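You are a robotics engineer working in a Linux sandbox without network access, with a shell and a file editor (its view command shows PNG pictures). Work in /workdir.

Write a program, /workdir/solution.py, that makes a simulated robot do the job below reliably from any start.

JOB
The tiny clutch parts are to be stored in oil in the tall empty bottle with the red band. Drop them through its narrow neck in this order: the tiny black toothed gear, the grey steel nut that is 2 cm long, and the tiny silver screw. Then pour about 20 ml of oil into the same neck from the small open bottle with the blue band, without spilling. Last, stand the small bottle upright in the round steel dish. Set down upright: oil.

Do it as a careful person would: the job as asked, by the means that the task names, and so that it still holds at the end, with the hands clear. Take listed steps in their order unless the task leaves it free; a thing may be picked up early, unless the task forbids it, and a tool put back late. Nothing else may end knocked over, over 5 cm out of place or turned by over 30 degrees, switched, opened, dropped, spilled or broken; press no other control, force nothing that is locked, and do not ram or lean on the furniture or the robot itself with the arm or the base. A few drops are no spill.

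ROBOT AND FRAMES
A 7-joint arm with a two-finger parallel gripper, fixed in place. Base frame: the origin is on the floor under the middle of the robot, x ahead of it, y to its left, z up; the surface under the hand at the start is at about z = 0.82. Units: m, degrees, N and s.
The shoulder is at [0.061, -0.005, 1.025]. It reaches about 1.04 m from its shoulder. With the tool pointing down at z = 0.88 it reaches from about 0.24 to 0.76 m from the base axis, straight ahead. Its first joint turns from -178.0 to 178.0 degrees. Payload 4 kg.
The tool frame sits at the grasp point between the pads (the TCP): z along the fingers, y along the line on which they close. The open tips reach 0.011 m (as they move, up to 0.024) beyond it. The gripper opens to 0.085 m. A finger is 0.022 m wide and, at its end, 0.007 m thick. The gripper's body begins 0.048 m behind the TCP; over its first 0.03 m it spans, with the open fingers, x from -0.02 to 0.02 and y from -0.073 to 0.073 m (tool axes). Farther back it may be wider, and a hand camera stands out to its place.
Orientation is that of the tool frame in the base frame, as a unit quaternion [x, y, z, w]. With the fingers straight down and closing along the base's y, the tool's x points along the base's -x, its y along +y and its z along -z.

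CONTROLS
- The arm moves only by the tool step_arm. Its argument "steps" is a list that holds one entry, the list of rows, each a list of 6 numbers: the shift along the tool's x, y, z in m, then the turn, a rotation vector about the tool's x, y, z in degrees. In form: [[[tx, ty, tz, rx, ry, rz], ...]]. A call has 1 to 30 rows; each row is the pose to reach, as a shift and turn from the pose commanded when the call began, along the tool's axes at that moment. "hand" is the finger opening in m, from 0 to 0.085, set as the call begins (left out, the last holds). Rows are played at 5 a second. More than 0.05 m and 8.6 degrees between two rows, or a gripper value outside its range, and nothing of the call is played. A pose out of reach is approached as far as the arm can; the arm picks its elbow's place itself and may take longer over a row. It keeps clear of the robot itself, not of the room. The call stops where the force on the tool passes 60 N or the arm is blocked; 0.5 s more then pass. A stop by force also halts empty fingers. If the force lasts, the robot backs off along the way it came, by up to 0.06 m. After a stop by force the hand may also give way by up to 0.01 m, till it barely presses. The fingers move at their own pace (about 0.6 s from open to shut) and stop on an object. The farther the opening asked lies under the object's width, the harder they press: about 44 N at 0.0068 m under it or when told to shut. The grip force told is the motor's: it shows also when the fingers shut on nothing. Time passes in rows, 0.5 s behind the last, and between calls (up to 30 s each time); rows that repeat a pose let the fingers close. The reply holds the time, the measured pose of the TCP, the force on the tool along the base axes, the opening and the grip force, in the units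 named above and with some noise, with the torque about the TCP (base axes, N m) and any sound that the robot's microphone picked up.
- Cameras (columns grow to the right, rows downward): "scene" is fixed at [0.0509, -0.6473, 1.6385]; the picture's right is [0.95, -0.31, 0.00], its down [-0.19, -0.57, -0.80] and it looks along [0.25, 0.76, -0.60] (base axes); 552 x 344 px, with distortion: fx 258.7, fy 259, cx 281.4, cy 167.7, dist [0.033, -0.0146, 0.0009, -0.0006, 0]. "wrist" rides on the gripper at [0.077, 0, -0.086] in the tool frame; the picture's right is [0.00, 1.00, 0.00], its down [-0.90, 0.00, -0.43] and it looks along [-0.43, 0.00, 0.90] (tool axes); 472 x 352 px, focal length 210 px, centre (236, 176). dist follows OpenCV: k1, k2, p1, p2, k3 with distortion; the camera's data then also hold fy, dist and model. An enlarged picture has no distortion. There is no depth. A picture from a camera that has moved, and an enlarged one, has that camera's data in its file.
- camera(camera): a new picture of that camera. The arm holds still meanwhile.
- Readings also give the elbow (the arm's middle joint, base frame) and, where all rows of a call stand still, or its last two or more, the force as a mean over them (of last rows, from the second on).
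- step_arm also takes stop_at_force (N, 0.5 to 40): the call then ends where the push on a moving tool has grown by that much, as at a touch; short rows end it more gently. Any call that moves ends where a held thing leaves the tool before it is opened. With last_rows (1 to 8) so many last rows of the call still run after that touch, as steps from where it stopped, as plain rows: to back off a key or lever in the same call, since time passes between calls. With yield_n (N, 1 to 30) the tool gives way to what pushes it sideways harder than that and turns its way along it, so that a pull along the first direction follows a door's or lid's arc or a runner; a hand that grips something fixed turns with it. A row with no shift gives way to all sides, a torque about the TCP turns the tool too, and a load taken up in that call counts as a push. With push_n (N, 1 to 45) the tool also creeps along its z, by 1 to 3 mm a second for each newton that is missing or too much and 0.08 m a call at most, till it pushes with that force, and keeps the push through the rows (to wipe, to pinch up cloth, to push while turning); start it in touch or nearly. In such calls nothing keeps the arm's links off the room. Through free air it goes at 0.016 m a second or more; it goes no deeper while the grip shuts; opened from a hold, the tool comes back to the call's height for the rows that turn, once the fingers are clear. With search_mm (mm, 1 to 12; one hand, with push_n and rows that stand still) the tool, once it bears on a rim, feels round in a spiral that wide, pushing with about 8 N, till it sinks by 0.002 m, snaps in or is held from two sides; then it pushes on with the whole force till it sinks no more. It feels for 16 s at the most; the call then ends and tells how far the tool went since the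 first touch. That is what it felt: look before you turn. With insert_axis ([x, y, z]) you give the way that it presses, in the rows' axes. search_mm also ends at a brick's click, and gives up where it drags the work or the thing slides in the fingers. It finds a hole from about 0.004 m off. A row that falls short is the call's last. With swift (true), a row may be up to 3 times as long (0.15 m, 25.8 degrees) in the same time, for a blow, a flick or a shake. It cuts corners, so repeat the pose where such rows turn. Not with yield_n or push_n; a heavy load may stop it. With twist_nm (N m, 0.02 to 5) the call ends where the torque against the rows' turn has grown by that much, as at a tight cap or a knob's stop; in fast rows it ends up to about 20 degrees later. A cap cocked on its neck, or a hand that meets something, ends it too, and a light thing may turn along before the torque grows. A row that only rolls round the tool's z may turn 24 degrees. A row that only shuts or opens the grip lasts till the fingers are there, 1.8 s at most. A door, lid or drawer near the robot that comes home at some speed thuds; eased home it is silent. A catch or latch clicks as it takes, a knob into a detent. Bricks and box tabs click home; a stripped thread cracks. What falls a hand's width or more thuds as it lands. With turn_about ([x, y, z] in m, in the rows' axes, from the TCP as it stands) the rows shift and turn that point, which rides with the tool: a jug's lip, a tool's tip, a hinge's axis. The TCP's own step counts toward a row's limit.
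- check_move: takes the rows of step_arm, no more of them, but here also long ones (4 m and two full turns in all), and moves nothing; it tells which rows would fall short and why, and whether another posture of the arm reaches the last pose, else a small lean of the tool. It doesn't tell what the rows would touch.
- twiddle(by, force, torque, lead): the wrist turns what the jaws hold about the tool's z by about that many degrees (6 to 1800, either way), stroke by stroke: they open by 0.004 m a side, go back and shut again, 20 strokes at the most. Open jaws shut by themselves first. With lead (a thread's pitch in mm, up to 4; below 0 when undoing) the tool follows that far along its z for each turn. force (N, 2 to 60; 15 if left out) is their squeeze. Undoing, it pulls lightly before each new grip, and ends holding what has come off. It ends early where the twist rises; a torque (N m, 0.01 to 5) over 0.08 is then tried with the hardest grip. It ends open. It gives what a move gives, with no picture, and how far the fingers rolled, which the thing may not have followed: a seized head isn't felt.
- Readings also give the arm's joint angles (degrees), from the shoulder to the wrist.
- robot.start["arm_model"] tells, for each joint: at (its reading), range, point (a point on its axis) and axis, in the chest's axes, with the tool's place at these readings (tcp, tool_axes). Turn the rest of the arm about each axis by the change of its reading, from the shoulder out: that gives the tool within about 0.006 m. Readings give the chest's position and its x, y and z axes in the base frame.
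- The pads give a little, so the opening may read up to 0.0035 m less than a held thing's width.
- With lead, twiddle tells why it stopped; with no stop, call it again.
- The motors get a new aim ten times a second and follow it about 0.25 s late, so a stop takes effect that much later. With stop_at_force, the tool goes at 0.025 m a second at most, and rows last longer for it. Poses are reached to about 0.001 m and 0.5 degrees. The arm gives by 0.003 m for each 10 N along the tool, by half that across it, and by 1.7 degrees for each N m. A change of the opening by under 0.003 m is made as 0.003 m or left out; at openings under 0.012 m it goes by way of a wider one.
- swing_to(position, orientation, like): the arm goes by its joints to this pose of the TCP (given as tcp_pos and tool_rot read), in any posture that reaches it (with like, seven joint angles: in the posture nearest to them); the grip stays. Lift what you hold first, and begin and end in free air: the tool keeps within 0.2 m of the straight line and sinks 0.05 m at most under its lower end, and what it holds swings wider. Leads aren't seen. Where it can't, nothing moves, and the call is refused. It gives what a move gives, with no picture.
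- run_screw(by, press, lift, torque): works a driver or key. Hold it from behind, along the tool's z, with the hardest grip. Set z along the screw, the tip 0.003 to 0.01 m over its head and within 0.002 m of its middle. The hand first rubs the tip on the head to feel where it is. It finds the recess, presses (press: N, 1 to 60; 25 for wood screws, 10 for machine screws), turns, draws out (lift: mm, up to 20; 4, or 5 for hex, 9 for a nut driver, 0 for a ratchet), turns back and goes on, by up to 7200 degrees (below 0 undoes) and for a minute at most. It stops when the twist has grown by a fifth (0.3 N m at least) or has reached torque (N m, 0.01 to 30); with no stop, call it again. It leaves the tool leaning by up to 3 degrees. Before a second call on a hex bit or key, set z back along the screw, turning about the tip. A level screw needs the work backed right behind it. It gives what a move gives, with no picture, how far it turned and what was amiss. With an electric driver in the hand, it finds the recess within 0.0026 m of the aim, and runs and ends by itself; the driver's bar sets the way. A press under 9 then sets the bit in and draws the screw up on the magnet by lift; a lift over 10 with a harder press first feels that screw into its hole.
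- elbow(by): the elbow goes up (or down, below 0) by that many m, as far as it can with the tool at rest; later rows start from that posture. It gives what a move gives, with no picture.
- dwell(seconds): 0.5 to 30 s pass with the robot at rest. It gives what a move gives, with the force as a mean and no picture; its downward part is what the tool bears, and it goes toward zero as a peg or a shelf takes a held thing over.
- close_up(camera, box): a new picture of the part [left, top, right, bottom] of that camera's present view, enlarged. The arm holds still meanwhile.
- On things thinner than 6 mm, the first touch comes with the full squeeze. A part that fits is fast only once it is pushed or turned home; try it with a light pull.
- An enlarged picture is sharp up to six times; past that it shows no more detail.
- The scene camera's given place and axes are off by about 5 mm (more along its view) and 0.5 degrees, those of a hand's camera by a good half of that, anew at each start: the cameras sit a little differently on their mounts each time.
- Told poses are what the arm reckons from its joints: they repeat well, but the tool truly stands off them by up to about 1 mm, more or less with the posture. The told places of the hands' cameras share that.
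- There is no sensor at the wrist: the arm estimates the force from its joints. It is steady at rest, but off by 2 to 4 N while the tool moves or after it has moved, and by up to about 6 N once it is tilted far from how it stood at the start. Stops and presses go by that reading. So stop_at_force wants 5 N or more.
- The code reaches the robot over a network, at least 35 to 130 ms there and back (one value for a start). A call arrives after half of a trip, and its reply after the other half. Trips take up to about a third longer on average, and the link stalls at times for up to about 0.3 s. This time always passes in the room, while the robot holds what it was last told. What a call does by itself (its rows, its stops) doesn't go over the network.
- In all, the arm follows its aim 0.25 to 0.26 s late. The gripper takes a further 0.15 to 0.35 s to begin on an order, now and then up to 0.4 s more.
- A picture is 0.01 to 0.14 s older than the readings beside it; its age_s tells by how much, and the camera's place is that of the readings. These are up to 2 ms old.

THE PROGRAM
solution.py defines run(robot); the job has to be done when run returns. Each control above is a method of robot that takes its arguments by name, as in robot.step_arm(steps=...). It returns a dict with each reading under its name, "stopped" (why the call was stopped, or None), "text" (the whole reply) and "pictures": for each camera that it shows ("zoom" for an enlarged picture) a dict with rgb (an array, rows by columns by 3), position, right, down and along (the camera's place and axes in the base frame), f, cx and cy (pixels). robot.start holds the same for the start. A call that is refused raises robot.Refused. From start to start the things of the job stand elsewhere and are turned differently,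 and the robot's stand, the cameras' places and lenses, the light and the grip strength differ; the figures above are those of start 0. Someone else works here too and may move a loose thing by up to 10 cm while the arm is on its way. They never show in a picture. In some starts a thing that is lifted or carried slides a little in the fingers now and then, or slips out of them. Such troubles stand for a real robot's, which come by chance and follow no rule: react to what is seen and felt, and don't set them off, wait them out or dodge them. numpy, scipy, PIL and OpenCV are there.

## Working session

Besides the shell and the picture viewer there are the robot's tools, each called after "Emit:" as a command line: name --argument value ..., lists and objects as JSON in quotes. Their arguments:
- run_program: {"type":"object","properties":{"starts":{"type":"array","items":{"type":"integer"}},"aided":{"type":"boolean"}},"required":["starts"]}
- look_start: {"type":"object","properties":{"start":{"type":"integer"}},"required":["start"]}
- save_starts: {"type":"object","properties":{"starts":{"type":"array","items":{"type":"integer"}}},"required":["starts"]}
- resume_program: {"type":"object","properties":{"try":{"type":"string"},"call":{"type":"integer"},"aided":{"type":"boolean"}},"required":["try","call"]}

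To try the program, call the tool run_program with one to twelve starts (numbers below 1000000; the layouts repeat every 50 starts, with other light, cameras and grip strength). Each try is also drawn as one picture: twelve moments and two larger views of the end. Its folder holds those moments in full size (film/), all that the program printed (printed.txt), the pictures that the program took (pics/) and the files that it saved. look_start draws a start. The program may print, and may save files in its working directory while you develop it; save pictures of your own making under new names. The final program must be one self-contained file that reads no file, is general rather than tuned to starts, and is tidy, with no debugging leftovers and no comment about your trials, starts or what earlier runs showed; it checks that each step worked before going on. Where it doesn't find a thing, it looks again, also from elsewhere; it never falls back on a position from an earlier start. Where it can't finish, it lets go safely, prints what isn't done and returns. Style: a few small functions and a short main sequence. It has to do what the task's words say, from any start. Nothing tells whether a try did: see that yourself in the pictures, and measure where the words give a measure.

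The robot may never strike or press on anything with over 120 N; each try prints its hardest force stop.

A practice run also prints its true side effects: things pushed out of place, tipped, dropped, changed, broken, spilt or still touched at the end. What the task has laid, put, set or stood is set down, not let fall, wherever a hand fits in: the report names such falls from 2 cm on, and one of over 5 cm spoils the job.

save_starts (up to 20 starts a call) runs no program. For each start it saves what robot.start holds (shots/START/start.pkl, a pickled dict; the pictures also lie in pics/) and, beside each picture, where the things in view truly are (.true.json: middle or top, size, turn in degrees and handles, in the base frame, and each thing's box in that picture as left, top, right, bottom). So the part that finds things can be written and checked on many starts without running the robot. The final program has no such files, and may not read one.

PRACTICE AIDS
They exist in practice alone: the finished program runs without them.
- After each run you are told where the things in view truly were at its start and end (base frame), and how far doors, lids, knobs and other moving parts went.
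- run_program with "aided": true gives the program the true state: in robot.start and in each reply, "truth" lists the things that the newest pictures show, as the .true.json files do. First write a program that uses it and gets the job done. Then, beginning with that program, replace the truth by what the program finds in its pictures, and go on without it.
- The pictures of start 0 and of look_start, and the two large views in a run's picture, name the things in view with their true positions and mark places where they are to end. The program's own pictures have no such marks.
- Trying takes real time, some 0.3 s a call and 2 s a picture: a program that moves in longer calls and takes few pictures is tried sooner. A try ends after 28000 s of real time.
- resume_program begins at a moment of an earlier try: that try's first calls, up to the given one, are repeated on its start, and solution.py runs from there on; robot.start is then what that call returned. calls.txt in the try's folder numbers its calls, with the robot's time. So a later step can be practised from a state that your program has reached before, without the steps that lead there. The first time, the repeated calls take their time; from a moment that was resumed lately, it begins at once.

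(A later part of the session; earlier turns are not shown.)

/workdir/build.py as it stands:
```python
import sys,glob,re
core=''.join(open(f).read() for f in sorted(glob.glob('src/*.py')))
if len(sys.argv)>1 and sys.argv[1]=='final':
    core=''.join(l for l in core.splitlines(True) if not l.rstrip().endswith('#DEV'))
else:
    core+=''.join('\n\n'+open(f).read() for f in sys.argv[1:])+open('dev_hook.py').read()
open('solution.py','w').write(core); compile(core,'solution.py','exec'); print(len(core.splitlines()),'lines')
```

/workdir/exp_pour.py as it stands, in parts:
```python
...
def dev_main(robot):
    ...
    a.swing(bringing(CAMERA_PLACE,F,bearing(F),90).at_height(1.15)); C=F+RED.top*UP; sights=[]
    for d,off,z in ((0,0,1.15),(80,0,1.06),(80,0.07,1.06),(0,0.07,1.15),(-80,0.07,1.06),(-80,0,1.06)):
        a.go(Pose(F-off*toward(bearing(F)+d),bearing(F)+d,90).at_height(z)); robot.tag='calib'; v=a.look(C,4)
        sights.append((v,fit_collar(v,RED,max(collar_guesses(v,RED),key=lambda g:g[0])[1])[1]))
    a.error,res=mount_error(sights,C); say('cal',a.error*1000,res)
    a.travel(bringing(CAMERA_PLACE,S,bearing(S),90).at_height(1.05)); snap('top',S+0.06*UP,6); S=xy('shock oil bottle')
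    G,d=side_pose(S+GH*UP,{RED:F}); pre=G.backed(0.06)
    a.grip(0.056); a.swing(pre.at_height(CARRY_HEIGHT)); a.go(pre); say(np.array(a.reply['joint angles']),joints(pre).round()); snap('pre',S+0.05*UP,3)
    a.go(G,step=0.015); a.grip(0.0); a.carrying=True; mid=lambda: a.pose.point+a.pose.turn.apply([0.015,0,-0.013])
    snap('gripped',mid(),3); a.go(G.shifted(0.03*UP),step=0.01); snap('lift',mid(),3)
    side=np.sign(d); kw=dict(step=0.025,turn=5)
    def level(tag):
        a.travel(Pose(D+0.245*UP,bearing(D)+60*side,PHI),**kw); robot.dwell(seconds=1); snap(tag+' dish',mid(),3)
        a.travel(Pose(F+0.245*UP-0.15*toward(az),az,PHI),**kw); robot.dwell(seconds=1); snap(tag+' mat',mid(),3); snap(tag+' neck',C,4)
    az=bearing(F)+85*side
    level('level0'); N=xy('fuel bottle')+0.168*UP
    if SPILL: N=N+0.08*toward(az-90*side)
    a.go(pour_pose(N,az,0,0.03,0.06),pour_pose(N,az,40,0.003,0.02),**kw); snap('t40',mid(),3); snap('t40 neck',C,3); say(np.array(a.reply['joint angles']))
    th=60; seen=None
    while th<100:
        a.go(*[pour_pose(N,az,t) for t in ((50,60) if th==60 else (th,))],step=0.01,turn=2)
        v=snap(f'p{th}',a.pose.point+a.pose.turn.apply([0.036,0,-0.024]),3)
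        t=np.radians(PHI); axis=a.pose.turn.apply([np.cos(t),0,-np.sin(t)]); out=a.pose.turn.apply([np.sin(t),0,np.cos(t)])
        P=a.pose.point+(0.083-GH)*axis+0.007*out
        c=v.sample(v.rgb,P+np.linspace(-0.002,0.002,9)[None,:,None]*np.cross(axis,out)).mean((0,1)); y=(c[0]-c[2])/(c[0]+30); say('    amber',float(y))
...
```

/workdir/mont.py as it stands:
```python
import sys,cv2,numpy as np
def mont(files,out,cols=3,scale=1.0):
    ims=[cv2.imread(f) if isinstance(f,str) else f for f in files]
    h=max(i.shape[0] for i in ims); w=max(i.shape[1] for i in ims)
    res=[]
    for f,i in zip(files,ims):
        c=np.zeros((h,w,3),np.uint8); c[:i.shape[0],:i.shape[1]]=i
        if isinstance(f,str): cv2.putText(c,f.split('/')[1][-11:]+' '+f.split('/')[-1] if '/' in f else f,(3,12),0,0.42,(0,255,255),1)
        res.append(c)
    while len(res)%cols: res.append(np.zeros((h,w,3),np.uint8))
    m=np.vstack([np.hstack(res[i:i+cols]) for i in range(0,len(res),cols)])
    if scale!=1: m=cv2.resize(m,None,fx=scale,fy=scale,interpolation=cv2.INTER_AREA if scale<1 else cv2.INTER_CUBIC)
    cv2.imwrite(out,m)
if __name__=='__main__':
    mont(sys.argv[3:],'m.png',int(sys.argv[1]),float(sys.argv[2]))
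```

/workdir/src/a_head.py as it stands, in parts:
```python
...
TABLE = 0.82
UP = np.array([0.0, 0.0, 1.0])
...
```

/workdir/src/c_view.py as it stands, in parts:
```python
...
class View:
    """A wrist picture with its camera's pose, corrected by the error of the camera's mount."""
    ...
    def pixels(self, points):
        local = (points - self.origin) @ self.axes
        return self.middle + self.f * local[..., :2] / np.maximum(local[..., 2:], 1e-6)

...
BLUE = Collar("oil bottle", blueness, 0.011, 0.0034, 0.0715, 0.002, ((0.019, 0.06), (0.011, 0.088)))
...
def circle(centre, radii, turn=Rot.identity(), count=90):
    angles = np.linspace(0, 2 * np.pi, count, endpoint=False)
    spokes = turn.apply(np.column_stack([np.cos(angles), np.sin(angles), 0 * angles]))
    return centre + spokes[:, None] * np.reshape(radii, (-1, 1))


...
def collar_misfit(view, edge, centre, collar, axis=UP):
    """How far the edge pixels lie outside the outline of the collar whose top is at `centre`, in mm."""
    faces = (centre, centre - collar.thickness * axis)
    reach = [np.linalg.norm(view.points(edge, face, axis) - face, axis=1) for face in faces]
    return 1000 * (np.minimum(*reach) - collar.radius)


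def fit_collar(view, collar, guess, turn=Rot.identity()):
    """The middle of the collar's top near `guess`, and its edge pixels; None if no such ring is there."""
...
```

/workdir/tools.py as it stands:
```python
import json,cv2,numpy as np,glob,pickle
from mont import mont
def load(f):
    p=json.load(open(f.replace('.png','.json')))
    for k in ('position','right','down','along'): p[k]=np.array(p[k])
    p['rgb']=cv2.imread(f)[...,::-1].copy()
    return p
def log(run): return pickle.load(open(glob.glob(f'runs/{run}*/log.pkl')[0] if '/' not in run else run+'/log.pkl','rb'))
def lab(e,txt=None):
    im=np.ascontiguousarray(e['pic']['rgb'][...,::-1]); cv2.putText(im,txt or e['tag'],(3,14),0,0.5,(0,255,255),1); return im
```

Emit:
run_program --starts '[7,26]' --aided true

```text
start 7: the program ran to its end; ended at 136 s after 110 calls; force stops 0; side effects: none; picture: runs/015_start7/film.png
truly, at the start (base frame, m): fuel bottle middle [0.379, -0.131, 0.904], turned 176.0 degrees; shock oil bottle middle [0.466, -0.111, 0.864], turned 80.0 degrees; steel parts dish middle [0.547, -0.218, 0.832], turned 107.0 degrees
truly, at the end (base frame, m): pinion gear middle [0.654, 0.039, 0.824], turned -90.0 degrees; fuel bottle middle [0.379, -0.131, 0.904], turned 176.0 degrees; clutch nut middle [0.669, 0.054, 0.83], turned -80.0 degrees; shock oil bottle middle [0.546, -0.218, 0.868], turned 140.0 degrees; steel parts dish middle [0.547, -0.218, 0.832], turned 107.0 degrees; nitro engine middle [0.702, -0.187, 0.865], turned -110.0 degrees; clutch shoe middle [0.667, -0.004, 0.822], turned -51.0 degrees; thrust ring middle [0.692, -0.016, 0.821], turned -90.0 degrees; cup washer middle [0.683, 0.001, 0.821], turned -90.0 degrees;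 clutch shoe middle [0.669, 0.022, 0.822], turned -54.0 degrees; rear foam wheel middle [0.759, -0.046, 0.85], turned -57.0 degrees; clutch bell middle [0.722, 0.008, 0.833], turned -90.0 degrees; flywheel middle [0.695, 0.046, 0.826], turned -54.0 degrees; exhaust coupler middle [0.681, 0.083, 0.833], turned -90.0 degrees; battery box lid middle [0.717, 0.11, 0.86], turned -57.0 degrees; front foam wheel middle [0.616, 0.173, 0.85], turned -57.0 degrees
truly, parts that move: front belt pulley turns from 0 (shut) to 360 (open) degrees: 1.4 at the start, 1.4 to 1.4 on the way, 1.4 at the end; front left suspension arm turns from 0 (shut) to 4 (open) degrees: -0 at the start, -0 to -0 on the way, -0 at the end; rear belt pulley turns from 0 (shut) to 360 (open) degrees: 1.9 at the start, 1.9 to 1.9 on the way, 1.9 at the end; rear left suspension arm turns from 0 (shut) to 4 (open) degrees: -0 at the start, -0 to -0 on the way, -0 at the end; bench scale tare button slides from 0 (shut) to 2 (open) mm: -0 at the start, -0 to -0 on the way, -0 at the end; tank lid turns from 0 (shut) to 85 (open) degrees: -0 at the start, -0 to -0 on the way, -0 at the end; front left steering knuckle turns from -18 (shut) to 18 (open) degrees: -0 at the start, -0 to -0 on the way, -0 at the end

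start 26: the program ran to its end; ended at 122 s after 92 calls; force stops 0; side effects: none; picture: runs/015_start26/film.png
truly, at the start (base frame, m): fuel bottle middle [0.426, -0.04, 0.904], turned 96.0 degrees; shock oil bottle middle [0.259, 0.1, 0.864], turned -99.0 degrees; steel parts dish middle [0.504, -0.242, 0.832], turned -80.0 degrees
truly, at the end (base frame, m): pinion gear middle [0.604, 0.089, 0.824], turned -90.0 degrees; fuel bottle middle [0.426, -0.04, 0.904], turned 96.0 degrees; shock oil bottle middle [0.507, -0.23, 0.868], turned -144.0 degrees; steel parts dish middle [0.504, -0.242, 0.832], turned -80.0 degrees; nitro engine middle [0.652, -0.137, 0.865], turned -110.0 degrees; clutch shoe middle [0.617, 0.046, 0.822], turned -51.0 degrees; thrust ring middle [0.642, 0.034, 0.821], turned -90.0 degrees; cup washer middle [0.633, 0.051, 0.821], turned -90.0 degrees; rear foam wheel middle [0.709, 0.004, 0.85], turned -57.0 degrees; clutch shoe middle [0.619, 0.072, 0.822], turned -54.0 degrees; clutch bell middle [0.672, 0.058, 0.833], turned -90.0 degrees; rear left suspension arm middle [0.733, 0.021, 0.839], turned to -0.0 degrees (shut 0.0, open 4.0); flywheel middle [0.645, 0.096, 0.826], turned -54.0 degrees; rear belt pulley middle [0.717, 0.057, 0.852], turned to 1.9 degrees (shut 0.0, open 360.0); exhaust coupler middle [0.631, 0.133, 0.833], turned -90.0 degrees
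truly, parts that move: rear belt pulley turns from 0 (shut) to 360 (open) degrees: 1.9 at the start, 1.9 to 1.9 on the way, 1.9 at the end; front belt pulley turns from 0 (shut) to 360 (open) degrees: 1.4 at the start, 1.4 to 1.4 on the way, 1.4 at the end; rear left suspension arm turns from 0 (shut) to 4 (open) degrees: -0 at the start, -0 to -0 on the way, -0 at the end; front left suspension arm turns from 0 (shut) to 4 (open) degrees: -0 at the start, -0 to -0 on the way, -0 at the end; tank lid turns from 0 (shut) to 85 (open) degrees: -0 at the start, -0 to -0 on the way, -0 at the end; front left axle turns from 0 (shut) to 360 (open) degrees: -1 at the start, -1 to -1 on the way, -1 at the end; front left steering knuckle turns from -18 (shut) to 18 (open) degrees: -0 at the start, -0 to -0 on the way, -0 at the end; brake lever turns from 0 (shut) to 25 (open) degrees: -0 at the start, -0 to -0 on the way, -0 at the end
```

```bash
cd /workdir && for s in 7 26; do cat runs/015_start$s/log.txt | tr '\n' '|' | sed 's/|    amber/ amber/g' | tr '|' '\n' | awk '!/^p(6|70|71|73|75)/' | cut -c1-130; done; python3 - <<'E'
from tools import *
L=log('runs/015_start7')
tags=['top','gripped','level0 dish','level0 mat','t40 neck']+[e['tag'] for e in L if e['tag'][0]=='p' and e['tag']!='pre'][-9::2]+['hold2','level1 dish','level1 mat','set','top1']
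mont([lab(e) for t in tags for e in L if e['tag']==t],'m.png',5,0.7)
E
```

```text
cal [ 2.0805 -2.3213  1.8307 -7.8745 -2.7256  5.2867] 0.1571
top 27.2 0.0851 inhand [ 77.7   0.7 185.9] tilt 0 48.45
side 0.008375 -110
[  12.6   50.7    2.4   76.6   29.6   91.1 -145.7] [  11.   51.    0.   77.   31.   92. -147.]
pre 38.9 0.056 inhand [ 5.9 -1.1 53.5] tilt 0 -0.3827
gripped 42.9 0.0376 inhand [ 7.2  0.2 -6. ] tilt 0 0.2097
lift 44.6 0.0376 inhand [ 7.6  0.1 -6.2] tilt 1 -0.03936
level0 dish 50.5 0.0376 inhand [ 7.3  0.8 -6.6] tilt 0 0.2011
level0 mat 55.7 0.0376 inhand [ 7.3 -0.1 -6.2] tilt 1 -0.07986
level0 neck 55.7 0.0376 inhand [ 7.3 -0.1 -6.2] tilt 1 -0.07986
t40 61.2 0.0376 inhand [ 6.5  0.8 -6.4] tilt 40 40
t40 neck 61.2 0.0376 inhand [ 6.5  0.8 -6.4] tilt 40 40
[  -9.2    9.    -1.1  107.6    9.    64.6 -103.1]
p72 74.6 0.0376 inhand [ 6.5 -0.1 -6.2] tilt 72 72.02 amber -0.3633
p74 77 0.0376 inhand [ 7.1  0.2 -6.4] tilt 74 73.89 amber -0.3662
p76 79.4 0.0376 inhand [ 6.6  0.2 -6.7] tilt 76 76.13 amber -0.3552
p77 80.6 0.0376 inhand [ 6.4 -0.1 -5.8] tilt 77 76.78 amber -0.3477
p78 81.8 0.0376 inhand [ 6.5  0.9 -5.8] tilt 78 78.22 amber -0.3356
p79 83 0.0376 inhand [ 6.5 -0.7 -6.6] tilt 79 78.89 amber -0.291
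p80 84.2 0.0376 inhand [ 6.5  0.8 -5.7] tilt 80 80 amber -0.2218
p81 85.4 0.0376 inhand [ 6.6  0.8 -5.9] tilt 81 81.08 amber 0.3901
p82 86.6 0.0376 inhand [ 6.2 -0.4 -5.7] tilt 82 81.74 amber 0.3975
p83 87.8 0.0376 inhand [ 6.   0.3 -6.2] tilt 83 82.95 amber 0.3464
p84 89 0.0376 inhand [ 6.7 -0.  -6.2] tilt 84 83.99 amber 0.3843
p85 90.2 0.0376 inhand [ 6.   0.  -5.9] tilt 85 85.12 amber 0.4415
p86 91.5 0.0376 inhand [ 7.   0.1 -6. ] tilt 86 86.32 amber 0.3829
p87 92.6 0.0376 inhand [ 7.1  0.2 -6.2] tilt 87 86.66 amber 0.4162
p88 93.9 0.0376 inhand [ 6.2 -0.3 -6.4] tilt 88 88.07 amber 0.3917
hold0 93.9 0.0376 inhand [ 6.2 -0.3 -6.4] tilt 88 88.07
hold1 93.9 0.0376 inhand [ 6.2 -0.3 -6.4] tilt 88 88.07
hold2 93.9 0.0376 inhand [ 6.2 -0.3 -6.4] tilt 88 88.07
[-41.1  18.2   4.1 108.4 -36.9  78.  -46.1]
level1 dish 111.2 0.0376 inhand [ 7.   1.1 -5.4] tilt 0 0.01531
level1 mat 116.2 0.0376 inhand [ 7.1 -0.1 -5.4] tilt 0 -0.03443
level1 neck 116.2 0.0376 inhand [ 7.1 -0.1 -5.4] tilt 0 -0.03443
side 0.031 -40
[   2.    36.9    5.1  117.9   91.1   38.4 -144.7]
  STOP 103 dev_main<<module><_run_code<_run_module_as_main stopped in row 9: the force on the tool changed by as much as was aske 
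set 126.7 0.0376 inhand [ 7.1  1.2 -6.2] tilt 0 0.009429
after 130.5 0.0563 inhand [ 7.2  0.9 53.8] tilt 0 0.09726
top1 135.8 0.0563 inhand [ 75.9  -0.1 182.3] tilt 0 48.09
end 110 135.8
cal [-2.4743  0.4254  0.1072  8.8104 -1.1516  1.6518] 0.1195
top 25.1 0.085 inhand [ 76.   -0.  185.6] tilt 0 47.83
side 0.026 -90
[  77.3   31.1    0.   122.9   30.    69.6 -162.8] [  78.   31.    0.  123.   30.   69. -163.]
pre 37.4 0.0566 inhand [ 6.4  0.  54.3] tilt 0 -0.09136
gripped 41.2 0.0374 inhand [ 6.1  0.1 -6.2] tilt 0 0.04347
lift 42.6 0.0374 inhand [ 6.7 -0.5 -6.2] tilt 0 -0.0148
level0 dish 50 0.0371 inhand [ 5.8 -0.3 -6.5] tilt 0 -0.161
level0 mat 55.9 0.0367 inhand [ 5.9 -0.7 -7. ] tilt 0 0.02147
level0 neck 55.9 0.0367 inhand [ 5.9 -0.7 -7. ] tilt 0 0.02147
t40 61.2 0.0367 inhand [ 5.8 -0.4 -6.3] tilt 40 40.21
t40 neck 61.2 0.0367 inhand [ 5.8 -0.4 -6.3] tilt 40 40.21
[ 25.3  12.2  22.7 104.5   3.4  65.  -95.6]
p72 72.8 0.0363 inhand [ 8.8 -0.7 -4.8] tilt 74 72.16 amber 0.5114
p74 74.8 0.0363 inhand [ 9.2 -0.3 -4.8] tilt 76 73.91 amber 0.444
p76 76.8 0.0363 inhand [ 9.1 -0.  -4.5] tilt 78 75.9 amber 0.4744
p77 77.8 0.0363 inhand [ 9.3  0.4 -4.4] tilt 79 77.23 amber 0.5069
p78 78.8 0.0363 inhand [ 9.7 -0.7 -4.8] tilt 80 77.74 amber 0.5014
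p79 79.8 0.0363 inhand [ 9.2 -0.6 -4.7] tilt 81 79.26 amber 0.5256
hold0 79.8 0.0363 inhand [ 9.2  0.4 -4.7] tilt 81 79.26
hold1 79.8 0.0363 inhand [ 9.2  0.4 -4.7] tilt 81 79.26
hold2 79.8 0.0363 inhand [ 9.2  0.4 -4.7] tilt 81 79.26
[ -4.4  17.8  22.5 105.3 -35.6  76.6 -49.9]
level1 dish 95.9 0.0363 inhand [ 8.5  0.1 -4.1] tilt 6 -0.1664
level1 mat 101.9 0.0363 inhand [ 8.  -0.  -3.8] tilt 6 -0.05757
level1 neck 101.9 0.0363 inhand [ 8.  -0.  -3.8] tilt 6 -0.05757
side 0.028 -70
[  17.9   46.6   31.3  100.3   36.2   46.9 -120.4]
  STOP 85 dev_main<<module><_run_code<_run_module_as_main stopped in row 7: the force on the tool changed by as much as was aske [
set 112.5 0.0363 inhand [ 6.3 -0.7 -2.7] tilt 16 0.2151
  MOVED 89 shock oil bottle [0.505, -0.244, 0.87] [0.507, -0.23, 0.868]
after 116.1 0.0566 inhand [-4.5 -1.2 48. ] tilt 0 0.2151
top1 122.2 0.0566 inhand [ 72.7 -12.3 182.5] tilt 0 47.75
end 92 122.2
```

View /workdir/m.png

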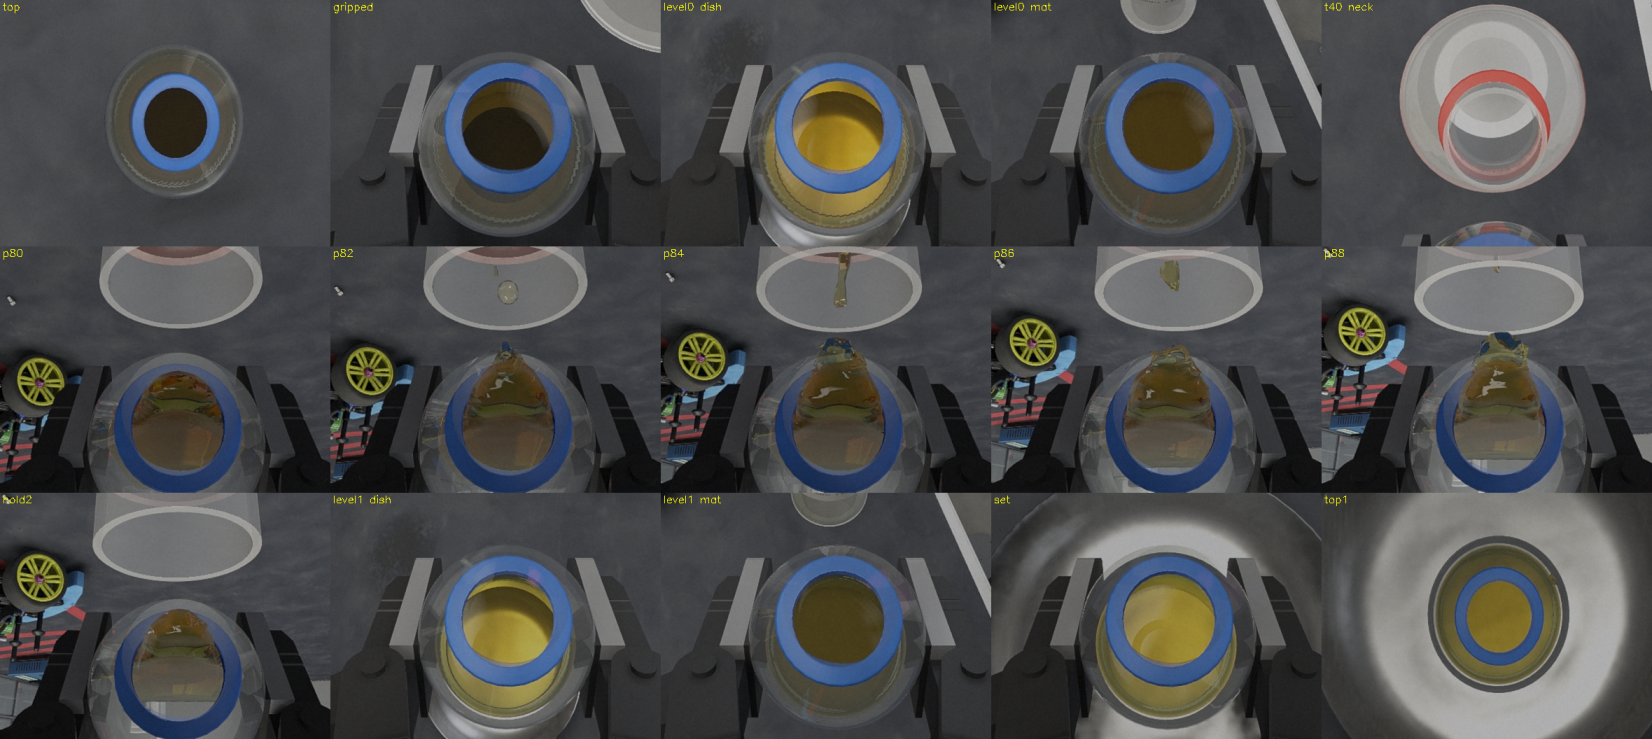

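```bash
cd /workdir && python3 - <<'E'
from tools import *
L=log('runs/015_start26')
tags=['level0 dish','t40','p66','p72','p76','hold2','level1 dish','level1 mat','set']
mont([lab(e) for t in tags for e in L if e['tag']==t],'m.png',3,1)
E
grep -A1 '^p6\|^p70' runs/015_start26/log.txt | grep -v amber | cut -c1-100
```

```text
p60 64.2 0.0363 inhand [ 9.6 -0.1 -5.2] tilt 62 60.01
p62 65.2 0.0363 inhand [ 9.6 -0.2 -4.8] tilt 64 61.49
p64 66.5 0.0363 inhand [ 8.9  0.3 -4.4] tilt 67 64.51
p66 67.5 0.0363 inhand [ 9.7  0.2 -5.2] tilt 68 65.57
p68 68.7 0.0363 inhand [ 9.3 -0.3 -4.8] tilt 70 68.44
p69 69.7 0.0363 inhand [ 9.9  0.  -5. ] tilt 71 68.79
p70 70.7 0.0363 inhand [ 9.7 -0.4 -4.6] tilt 72 70.17
```

View /workdir/m.png

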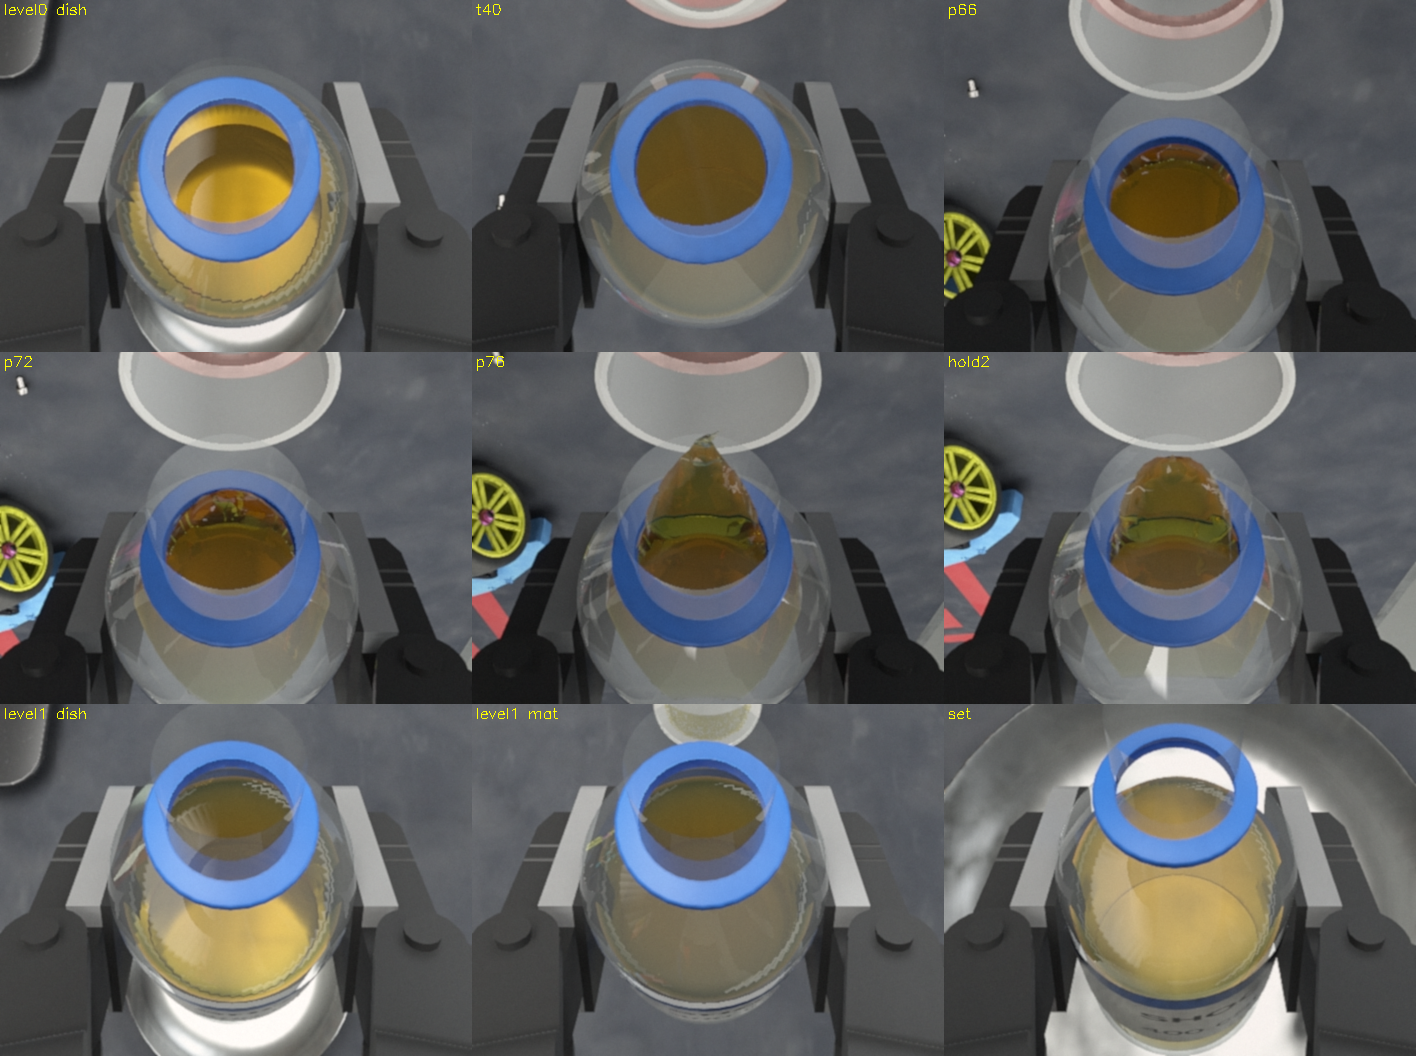

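```bash
cd /workdir && sed -i 's/a.grip(0.0); a.carrying=True/a.grip(0.0345); say("force",a.reply["finger_force"]); a.carrying=True/; s/if SPILL: N=/if F[1]<-0.1: N=/' exp_pour.py && python3 build.py exp_pour.py
```

```text
437 lines
```

Emit:
run_program --starts '[26,19]' --aided true

```text
start 26: the program ran to its end; ended at 131 s after 107 calls; force stops 0; side effects: none; picture: runs/016_start26/film.png
truly, at the start (base frame, m): fuel bottle middle [0.426, -0.04, 0.904], turned 96.0 degrees; shock oil bottle middle [0.259, 0.1, 0.864], turned -99.0 degrees; steel parts dish middle [0.504, -0.242, 0.832], turned -80.0 degrees
truly, at the end (base frame, m): pinion gear middle [0.604, 0.089, 0.824], turned -90.0 degrees; fuel bottle middle [0.426, -0.04, 0.904], turned 96.0 degrees; shock oil bottle middle [0.506, -0.232, 0.868], turned -144.0 degrees; steel parts dish middle [0.504, -0.242, 0.832], turned -80.0 degrees; nitro engine middle [0.652, -0.137, 0.865], turned -110.0 degrees; clutch shoe middle [0.617, 0.046, 0.822], turned -51.0 degrees; thrust ring middle [0.642, 0.034, 0.821], turned -90.0 degrees; cup washer middle [0.633, 0.051, 0.821], turned -90.0 degrees; rear foam wheel middle [0.709, 0.004, 0.85], turned -57.0 degrees; clutch shoe middle [0.619, 0.072, 0.822], turned -54.0 degrees; clutch bell middle [0.672, 0.058, 0.833], turned -90.0 degrees; rear left suspension arm middle [0.733, 0.021, 0.839], turned to -0.0 degrees (shut 0.0, open 4.0); flywheel middle [0.645, 0.096, 0.826], turned -54.0 degrees; rear belt pulley middle [0.717, 0.057, 0.852], turned to 1.9 degrees (shut 0.0, open 360.0); exhaust coupler middle [0.631, 0.133, 0.833], turned -90.0 degrees
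truly, parts that move: rear belt pulley turns from 0 (shut) to 360 (open) degrees: 1.9 at the start, 1.9 to 1.9 on the way, 1.9 at the end; front belt pulley turns from 0 (shut) to 360 (open) degrees: 1.4 at the start, 1.4 to 1.4 on the way, 1.4 at the end; rear left suspension arm turns from 0 (shut) to 4 (open) degrees: -0 at the start, -0 to -0 on the way, -0 at the end; front left suspension arm turns from 0 (shut) to 4 (open) degrees: -0 at the start, -0 to -0 on the way, -0 at the end; tank lid turns from 0 (shut) to 85 (open) degrees: -0 at the start, -0 to -0 on the way, -0 at the end; front left axle turns from 0 (shut) to 360 (open) degrees: -1 at the start, -1 to -1 on the way, -1 at the end; front left steering knuckle turns from -18 (shut) to 18 (open) degrees: -0 at the start, -0 to -0 on the way, -0 at the end; brake lever turns from 0 (shut) to 25 (open) degrees: -0 at the start, -0 to -0 on the way, -0 at the end

start 19: the program ran to its end; ended at 138 s after 106 calls; force stops 0; side effects: spilled 14 ml or g; something was spilt; picture: runs/016_start19/film.png
truly, at the start (base frame, m): fuel bottle middle [0.325, -0.114, 0.904], turned -145.0 degrees; shock oil bottle middle [0.445, 0.24, 0.864], turned 162.0 degrees; steel parts dish middle [0.528, -0.27, 0.832], turned -21.0 degrees; front foam wheel middle [0.566, 0.223, 0.85], turned -57.0 degrees; front left suspension arm middle [0.602, 0.239, 0.841], turned to -0.0 degrees (shut 0.0, open 4.0); front belt pulley middle [0.621, 0.187, 0.842], turned to 1.4 degrees (shut 0.0, open 360.0); exhaust coupler middle [0.605, 0.165, 0.833], turned -90.0 degrees; exhaust coupler middle [0.617, 0.15, 0.833], turned -90.0 degrees; battery box lid middle [0.668, 0.16, 0.86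], turned -57.0 degrees; exhaust coupler middle [0.631, 0.133, 0.833], turned -90.0 degrees; tank lid middle [0.701, 0.195, 0.877], turned to -0.0 degrees (shut 0.0, open 85.0); clutch shoe middle [0.619, 0.072, 0.822], turned -54.0 degrees; model car middle [0.691, 0.178, 0.88], turned -57.0 degrees; fuel tank middle [0.7, 0.183, 0.861], turned -57.0 degrees; clutch shoe middle [0.617, 0.046, 0.822], turned -51.0 degrees; flywheel middle [0.645, 0.096, 0.826], turned -54.0 degrees
truly, at the end (base frame, m): pinion gear middle [0.604, 0.089, 0.824], turned -90.0 degrees; fuel bottle middle [0.325, -0.114, 0.904], turned -145.0 degrees; shock oil bottle middle [0.528, -0.269, 0.868], turned 109.0 degrees; steel parts dish middle [0.528, -0.27, 0.832], turned -21.0 degrees; nitro engine middle [0.652, -0.137, 0.865], turned -110.0 degrees; clutch shoe middle [0.617, 0.046, 0.822], turned -51.0 degrees; bench scale middle [0.73, -0.415, 0.829], turned -90.0 degrees; thrust ring middle [0.642, 0.034, 0.821], turned -90.0 degrees; cup washer middle [0.633, 0.051, 0.821], turned -90.0 degrees; clutch shoe middle [0.619, 0.072, 0.822], turned -54.0 degrees; flywheel middle [0.645, 0.096, 0.826], turned -54.0 degrees
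truly, parts that move: front left suspension arm turns from 0 (shut) to 4 (open) degrees: -0 at the start, -0 to -0 on the way, -0 at the end; front belt pulley turns from 0 (shut) to 360 (open) degrees: 1.4 at the start, 1.4 to 1.4 on the way, 1.4 at the end; tank lid turns from 0 (shut) to 85 (open) degrees: -0 at the start, -0 to -0 on the way, -0 at the end; rear belt pulley turns from 0 (shut) to 360 (open) degrees: 1.9 at the start, 1.9 to 1.9 on the way, 1.9 at the end; front right suspension arm turns from 0 (shut) to 4 (open) degrees: -0 at the start, -0 to -0 on the way, -0 at the end; front right steering knuckle turns from -18 (shut) to 18 (open) degrees: -0 at the start, -0 to -0 on the way, -0 at the end; sanding arm turns from 0 (shut) to 18 (open) degrees: -0 at the start, -0 to -0 on the way, -0 at the end; rear left suspension arm turns from 0 (shut) to 4 (open) degrees: -0 at the start, -0 to -0 on the way, -0 at the end
```

```bash
cd /workdir
for s in 26 19; do cat runs/016_start$s/log.txt | tr '\n' '|' | sed 's/|    amber/ amber/g' | tr '|' '\n' | awk '!/^(p(6[2-9]|7[0135])|hold[01]|level. neck|t40 neck|\[|cal|side|top|pre)/' | cut -c1-110; done
```

```text
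force 18
gripped 41.2 0.0374 inhand [ 6.2  0.3 -6.4] tilt 0 0.08321
lift 42.7 0.0371 inhand [ 6.  -0.7 -6.2] tilt 0 0.1076
level0 dish 51.2 0.0363 inhand [ 5.9  0.5 -6.8] tilt 0 0.1204
level0 mat 57.1 0.0363 inhand [ 6.5  0.  -6.5] tilt 1 -0.2399
t40 62.4 0.0363 inhand [ 2.  -0.  -5.9] tilt 42 40.06
p60 65.5 0.0363 inhand [ 2.2 -0.7 -6.8] tilt 62 60.26 amber -0.06527
p72 74 0.0363 inhand [ 1.7 -0.6 -6.5] tilt 74 72.08 amber -0.05467
p74 76 0.0363 inhand [ 1.6  0.2 -6.1] tilt 76 73.91 amber -0.06243
p76 78 0.0363 inhand [ 1.3 -0.  -6.5] tilt 78 76.07 amber -0.06171
p77 79 0.0363 inhand [ 2.3 -0.5 -6.2] tilt 79 76.92 amber 0.06795
p78 80 0.0363 inhand [ 2.  -0.5 -6.5] tilt 80 78.02 amber 0.1606
p79 81.1 0.0363 inhand [ 2.2  0.2 -5.9] tilt 81 78.77 amber 0.2936
p80 82.1 0.0363 inhand [ 1.6 -0.2 -6.5] tilt 83 80.28 amber 0.2171
p81 83.1 0.0363 inhand [ 2.6 -0.7 -6.1] tilt 83 80.87 amber 0.03694
p82 84.1 0.0363 inhand [ 2.1 -0.5 -6.2] tilt 84 82.13 amber 0.1814
p83 85.1 0.0363 inhand [ 2.  -0.1 -6.2] tilt 85 82.72 amber 0.058
p84 86.3 0.0363 inhand [ 2.1 -0.2 -6.6] tilt 87 84.33 amber 0.2022
p85 87.3 0.0363 inhand [ 1.5  0.4 -6.5] tilt 87 84.69 amber 0.1979
p86 88.3 0.0363 inhand [ 2.3 -0.2 -6.1] tilt 88 86.13 amber 0.1547
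hold2 88.3 0.0363 inhand [ 2.3 -0.2 -6.1] tilt 88 86.13
level1 dish 104.8 0.0363 inhand [ 2.1  0.  -6.7] tilt 2 -0.2415
level1 mat 110.7 0.0363 inhand [ 2.5 -0.1 -6.5] tilt 7 0.0121
  STOP 100 dev_main<<module><_run_code<_run_module_as_main stopped in row 7: the force on the tool changed by 
set 121.3 0.0363 inhand [ 2.4 -0.5 -6.3] tilt 7 0.2038
  MOVED 104 shock oil bottle [0.505, -0.238, 0.869] [0.506, -0.232, 0.868]
after 125.1 0.0566 inhand [-2.4 -0.6 49.8] tilt 0 -0.02047
end 107 131.2
force 17
gripped 42.2 0.0367 inhand [ 5.7  1.1 -5.7] tilt 0 -0.07628
lift 43.8 0.0367 inhand [ 6.   0.5 -5.6] tilt 0 -0.02026
level0 dish 52.1 0.0367 inhand [ 5.5  1.  -5.4] tilt 0 0.01772
level0 mat 58.3 0.0367 inhand [ 5.4  0.3 -5.7] tilt 0 0.2041
t40 64 0.0367 inhand [ 4.7  0.9 -5.6] tilt 40 39.69
p60 67.6 0.0367 inhand [ 4.3  0.7 -5.9] tilt 60 60.1 amber -0.02591
p72 77.6 0.0367 inhand [ 4.4  0.5 -5.4] tilt 73 72.29 amber -0.02654
p74 79.9 0.0367 inhand [ 4.2 -0.1 -5.5] tilt 75 74.32 amber -0.02059
p76 82.2 0.0367 inhand [ 4.5  0.6 -6.5] tilt 76 75.82 amber -0.02364
p77 83.4 0.0367 inhand [ 4.7  0.3 -5.7] tilt 78 77.23 amber -0.02303
p78 84.6 0.0367 inhand [ 4.4  0.3 -5.4] tilt 78 78.25 amber 0.07863
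p79 85.8 0.0367 inhand [ 4.1 -0.  -5.8] tilt 79 78.88 amber 0.3115
p80 87 0.0367 inhand [ 4.2  0.2 -6.3] tilt 80 79.86 amber 0.1898
p81 88.1 0.0367 inhand [ 5.   0.4 -6.1] tilt 81 81.13 amber 0.4146
p82 89.3 0.0367 inhand [ 4.  0. -6.] tilt 82 82.1 amber 0.3483
p83 90.5 0.0367 inhand [ 3.9 -0.1 -5.5] tilt 83 82.78 amber 0.2825
p84 91.6 0.0367 inhand [ 4.5  0.4 -5.9] tilt 84 83.94 amber 0.3323
p85 92.8 0.0367 inhand [ 4.4 -0.4 -5.6] tilt 85 85.03 amber 0.2486
p86 93.9 0.0367 inhand [ 4.1 -0.3 -5.7] tilt 86 86.11 amber 0.3499
hold2 93.9 0.0367 inhand [ 4.1 -0.3 -5.7] tilt 86 86.11
level1 dish 111.2 0.0367 inhand [ 4.8  0.6 -6.5] tilt 0 0.01742
level1 mat 117.4 0.0367 inhand [ 5.4  0.6 -5.5] tilt 0 -0.3905
  STOP 99 dev_main<<module><_run_code<_run_module_as_main stopped in row 9: the force on the tool changed by a
set 128.8 0.0367 inhand [ 5.5 -0.1 -6.2] tilt 0 0.2238
after 132.9 0.0561 inhand [ 6.3  0.4 54.4] tilt 0 0.2238
end 106 138.2
```

```bash
cd /workdir && cat > t_lib.py <<'E'
import glob
exec(''.join(open(f).read() for f in sorted(glob.glob('src/*.py'))))
from tools import *
from tools import log as getlog
np.set_printoptions(precision=4,suppress=True,linewidth=200)
def V(e): return View(e['pic'],e['p'],e['error'])
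def T(e,n='shock oil bottle'):
    t=[t for t in e['truth'] if t['name']==n]; return t[0] if t else None
POURS=['015_start7','015_start26','016_start26','016_start19']
E
python3 - <<'E'
from t_lib import *
D=[]
for r in POURS:
    L=getlog('runs/'+r); S=[]
    for e in L:
        if e['tag'] in('top','pre'):
            v=V(e); c=np.r_[T(e)['centre'][:2],TABLE+BLUE.top]; f=fit_collar(v,BLUE,c); S.append((v,f[1])); print(r,e['tag'],(f[0]-c)*1000,len(f[1]))
    D.append((S,c))
def mis(x):
    col=BLUE._replace(radius=x[0],thickness=x[2])
    return np.concatenate([collar_misfit(v,e,np.r_[x[3+2*i:5+2*i],TABLE+x[1]],col) for i,(S,c) in enumerate(D) for v,e in S])
f=least_squares(mis,np.r_[0.011,0.0715,0.002,np.concatenate([c[:2] for S,c in D])],x_scale=0.001,loss='soft_l1',f_scale=0.05); print(f.x[:3]*1000,np.std(f.fun))
L=getlog('runs/016_start19')
ims=[]
for tag in ('pre','after'):
    e=[e for e in L if e['tag']==tag][0]; v=V(e); c=np.r_[T(e)['centre'][:2],TABLE+(0.004 if tag=='after' else 0)]
    c[:2]=fit_collar(v,BLUE,c+BLUE.top*UP)[0][:2]
    k=3; im=cv2.resize(e['pic']['rgb'][...,::-1],None,fx=k,fy=k,interpolation=cv2.INTER_CUBIC)
    for z,r in ((0.088,0.0076),(0.052,0.019),(0.044,0.019),(0.0385,0.019),(0.016,0.019),(0.001,0.019)):
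        for p in v.pixels(circle(c+z*UP,r,count=40)[:,0]): cv2.circle(im,tuple(np.round((p+0.5)*k-0.5).astype(int).tolist()),1,(0,0,255),-1)
    p=(v.pixels(c+0.05*UP)*k).astype(int); ims.append(im[max(p[1]-400,0):p[1]+400,p[0]-300:p[0]+300])
mont(ims,'m.png',2,1)
E
```

```text
015_start7 top [ 0.8561 -0.287   3.8353] 90
015_start7 pre [ 0.6812 -0.6198 -0.0837] 89
015_start26 top [-0.6399 -0.0989  4.6357] 90
015_start26 pre [-0.1466 -0.1996  0.2277] 87
016_start26 top [-0.4132 -0.1264  5.0858] 90
016_start26 pre [-0.0931  0.0641  0.3517] 87
016_start19 top [0.7606 0.3113 3.7497] 90
016_start19 pre [ 0.2523  0.5165 -0.3195] 90
[11.1946 71.3589  0.6329] 0.20711909222131453
```

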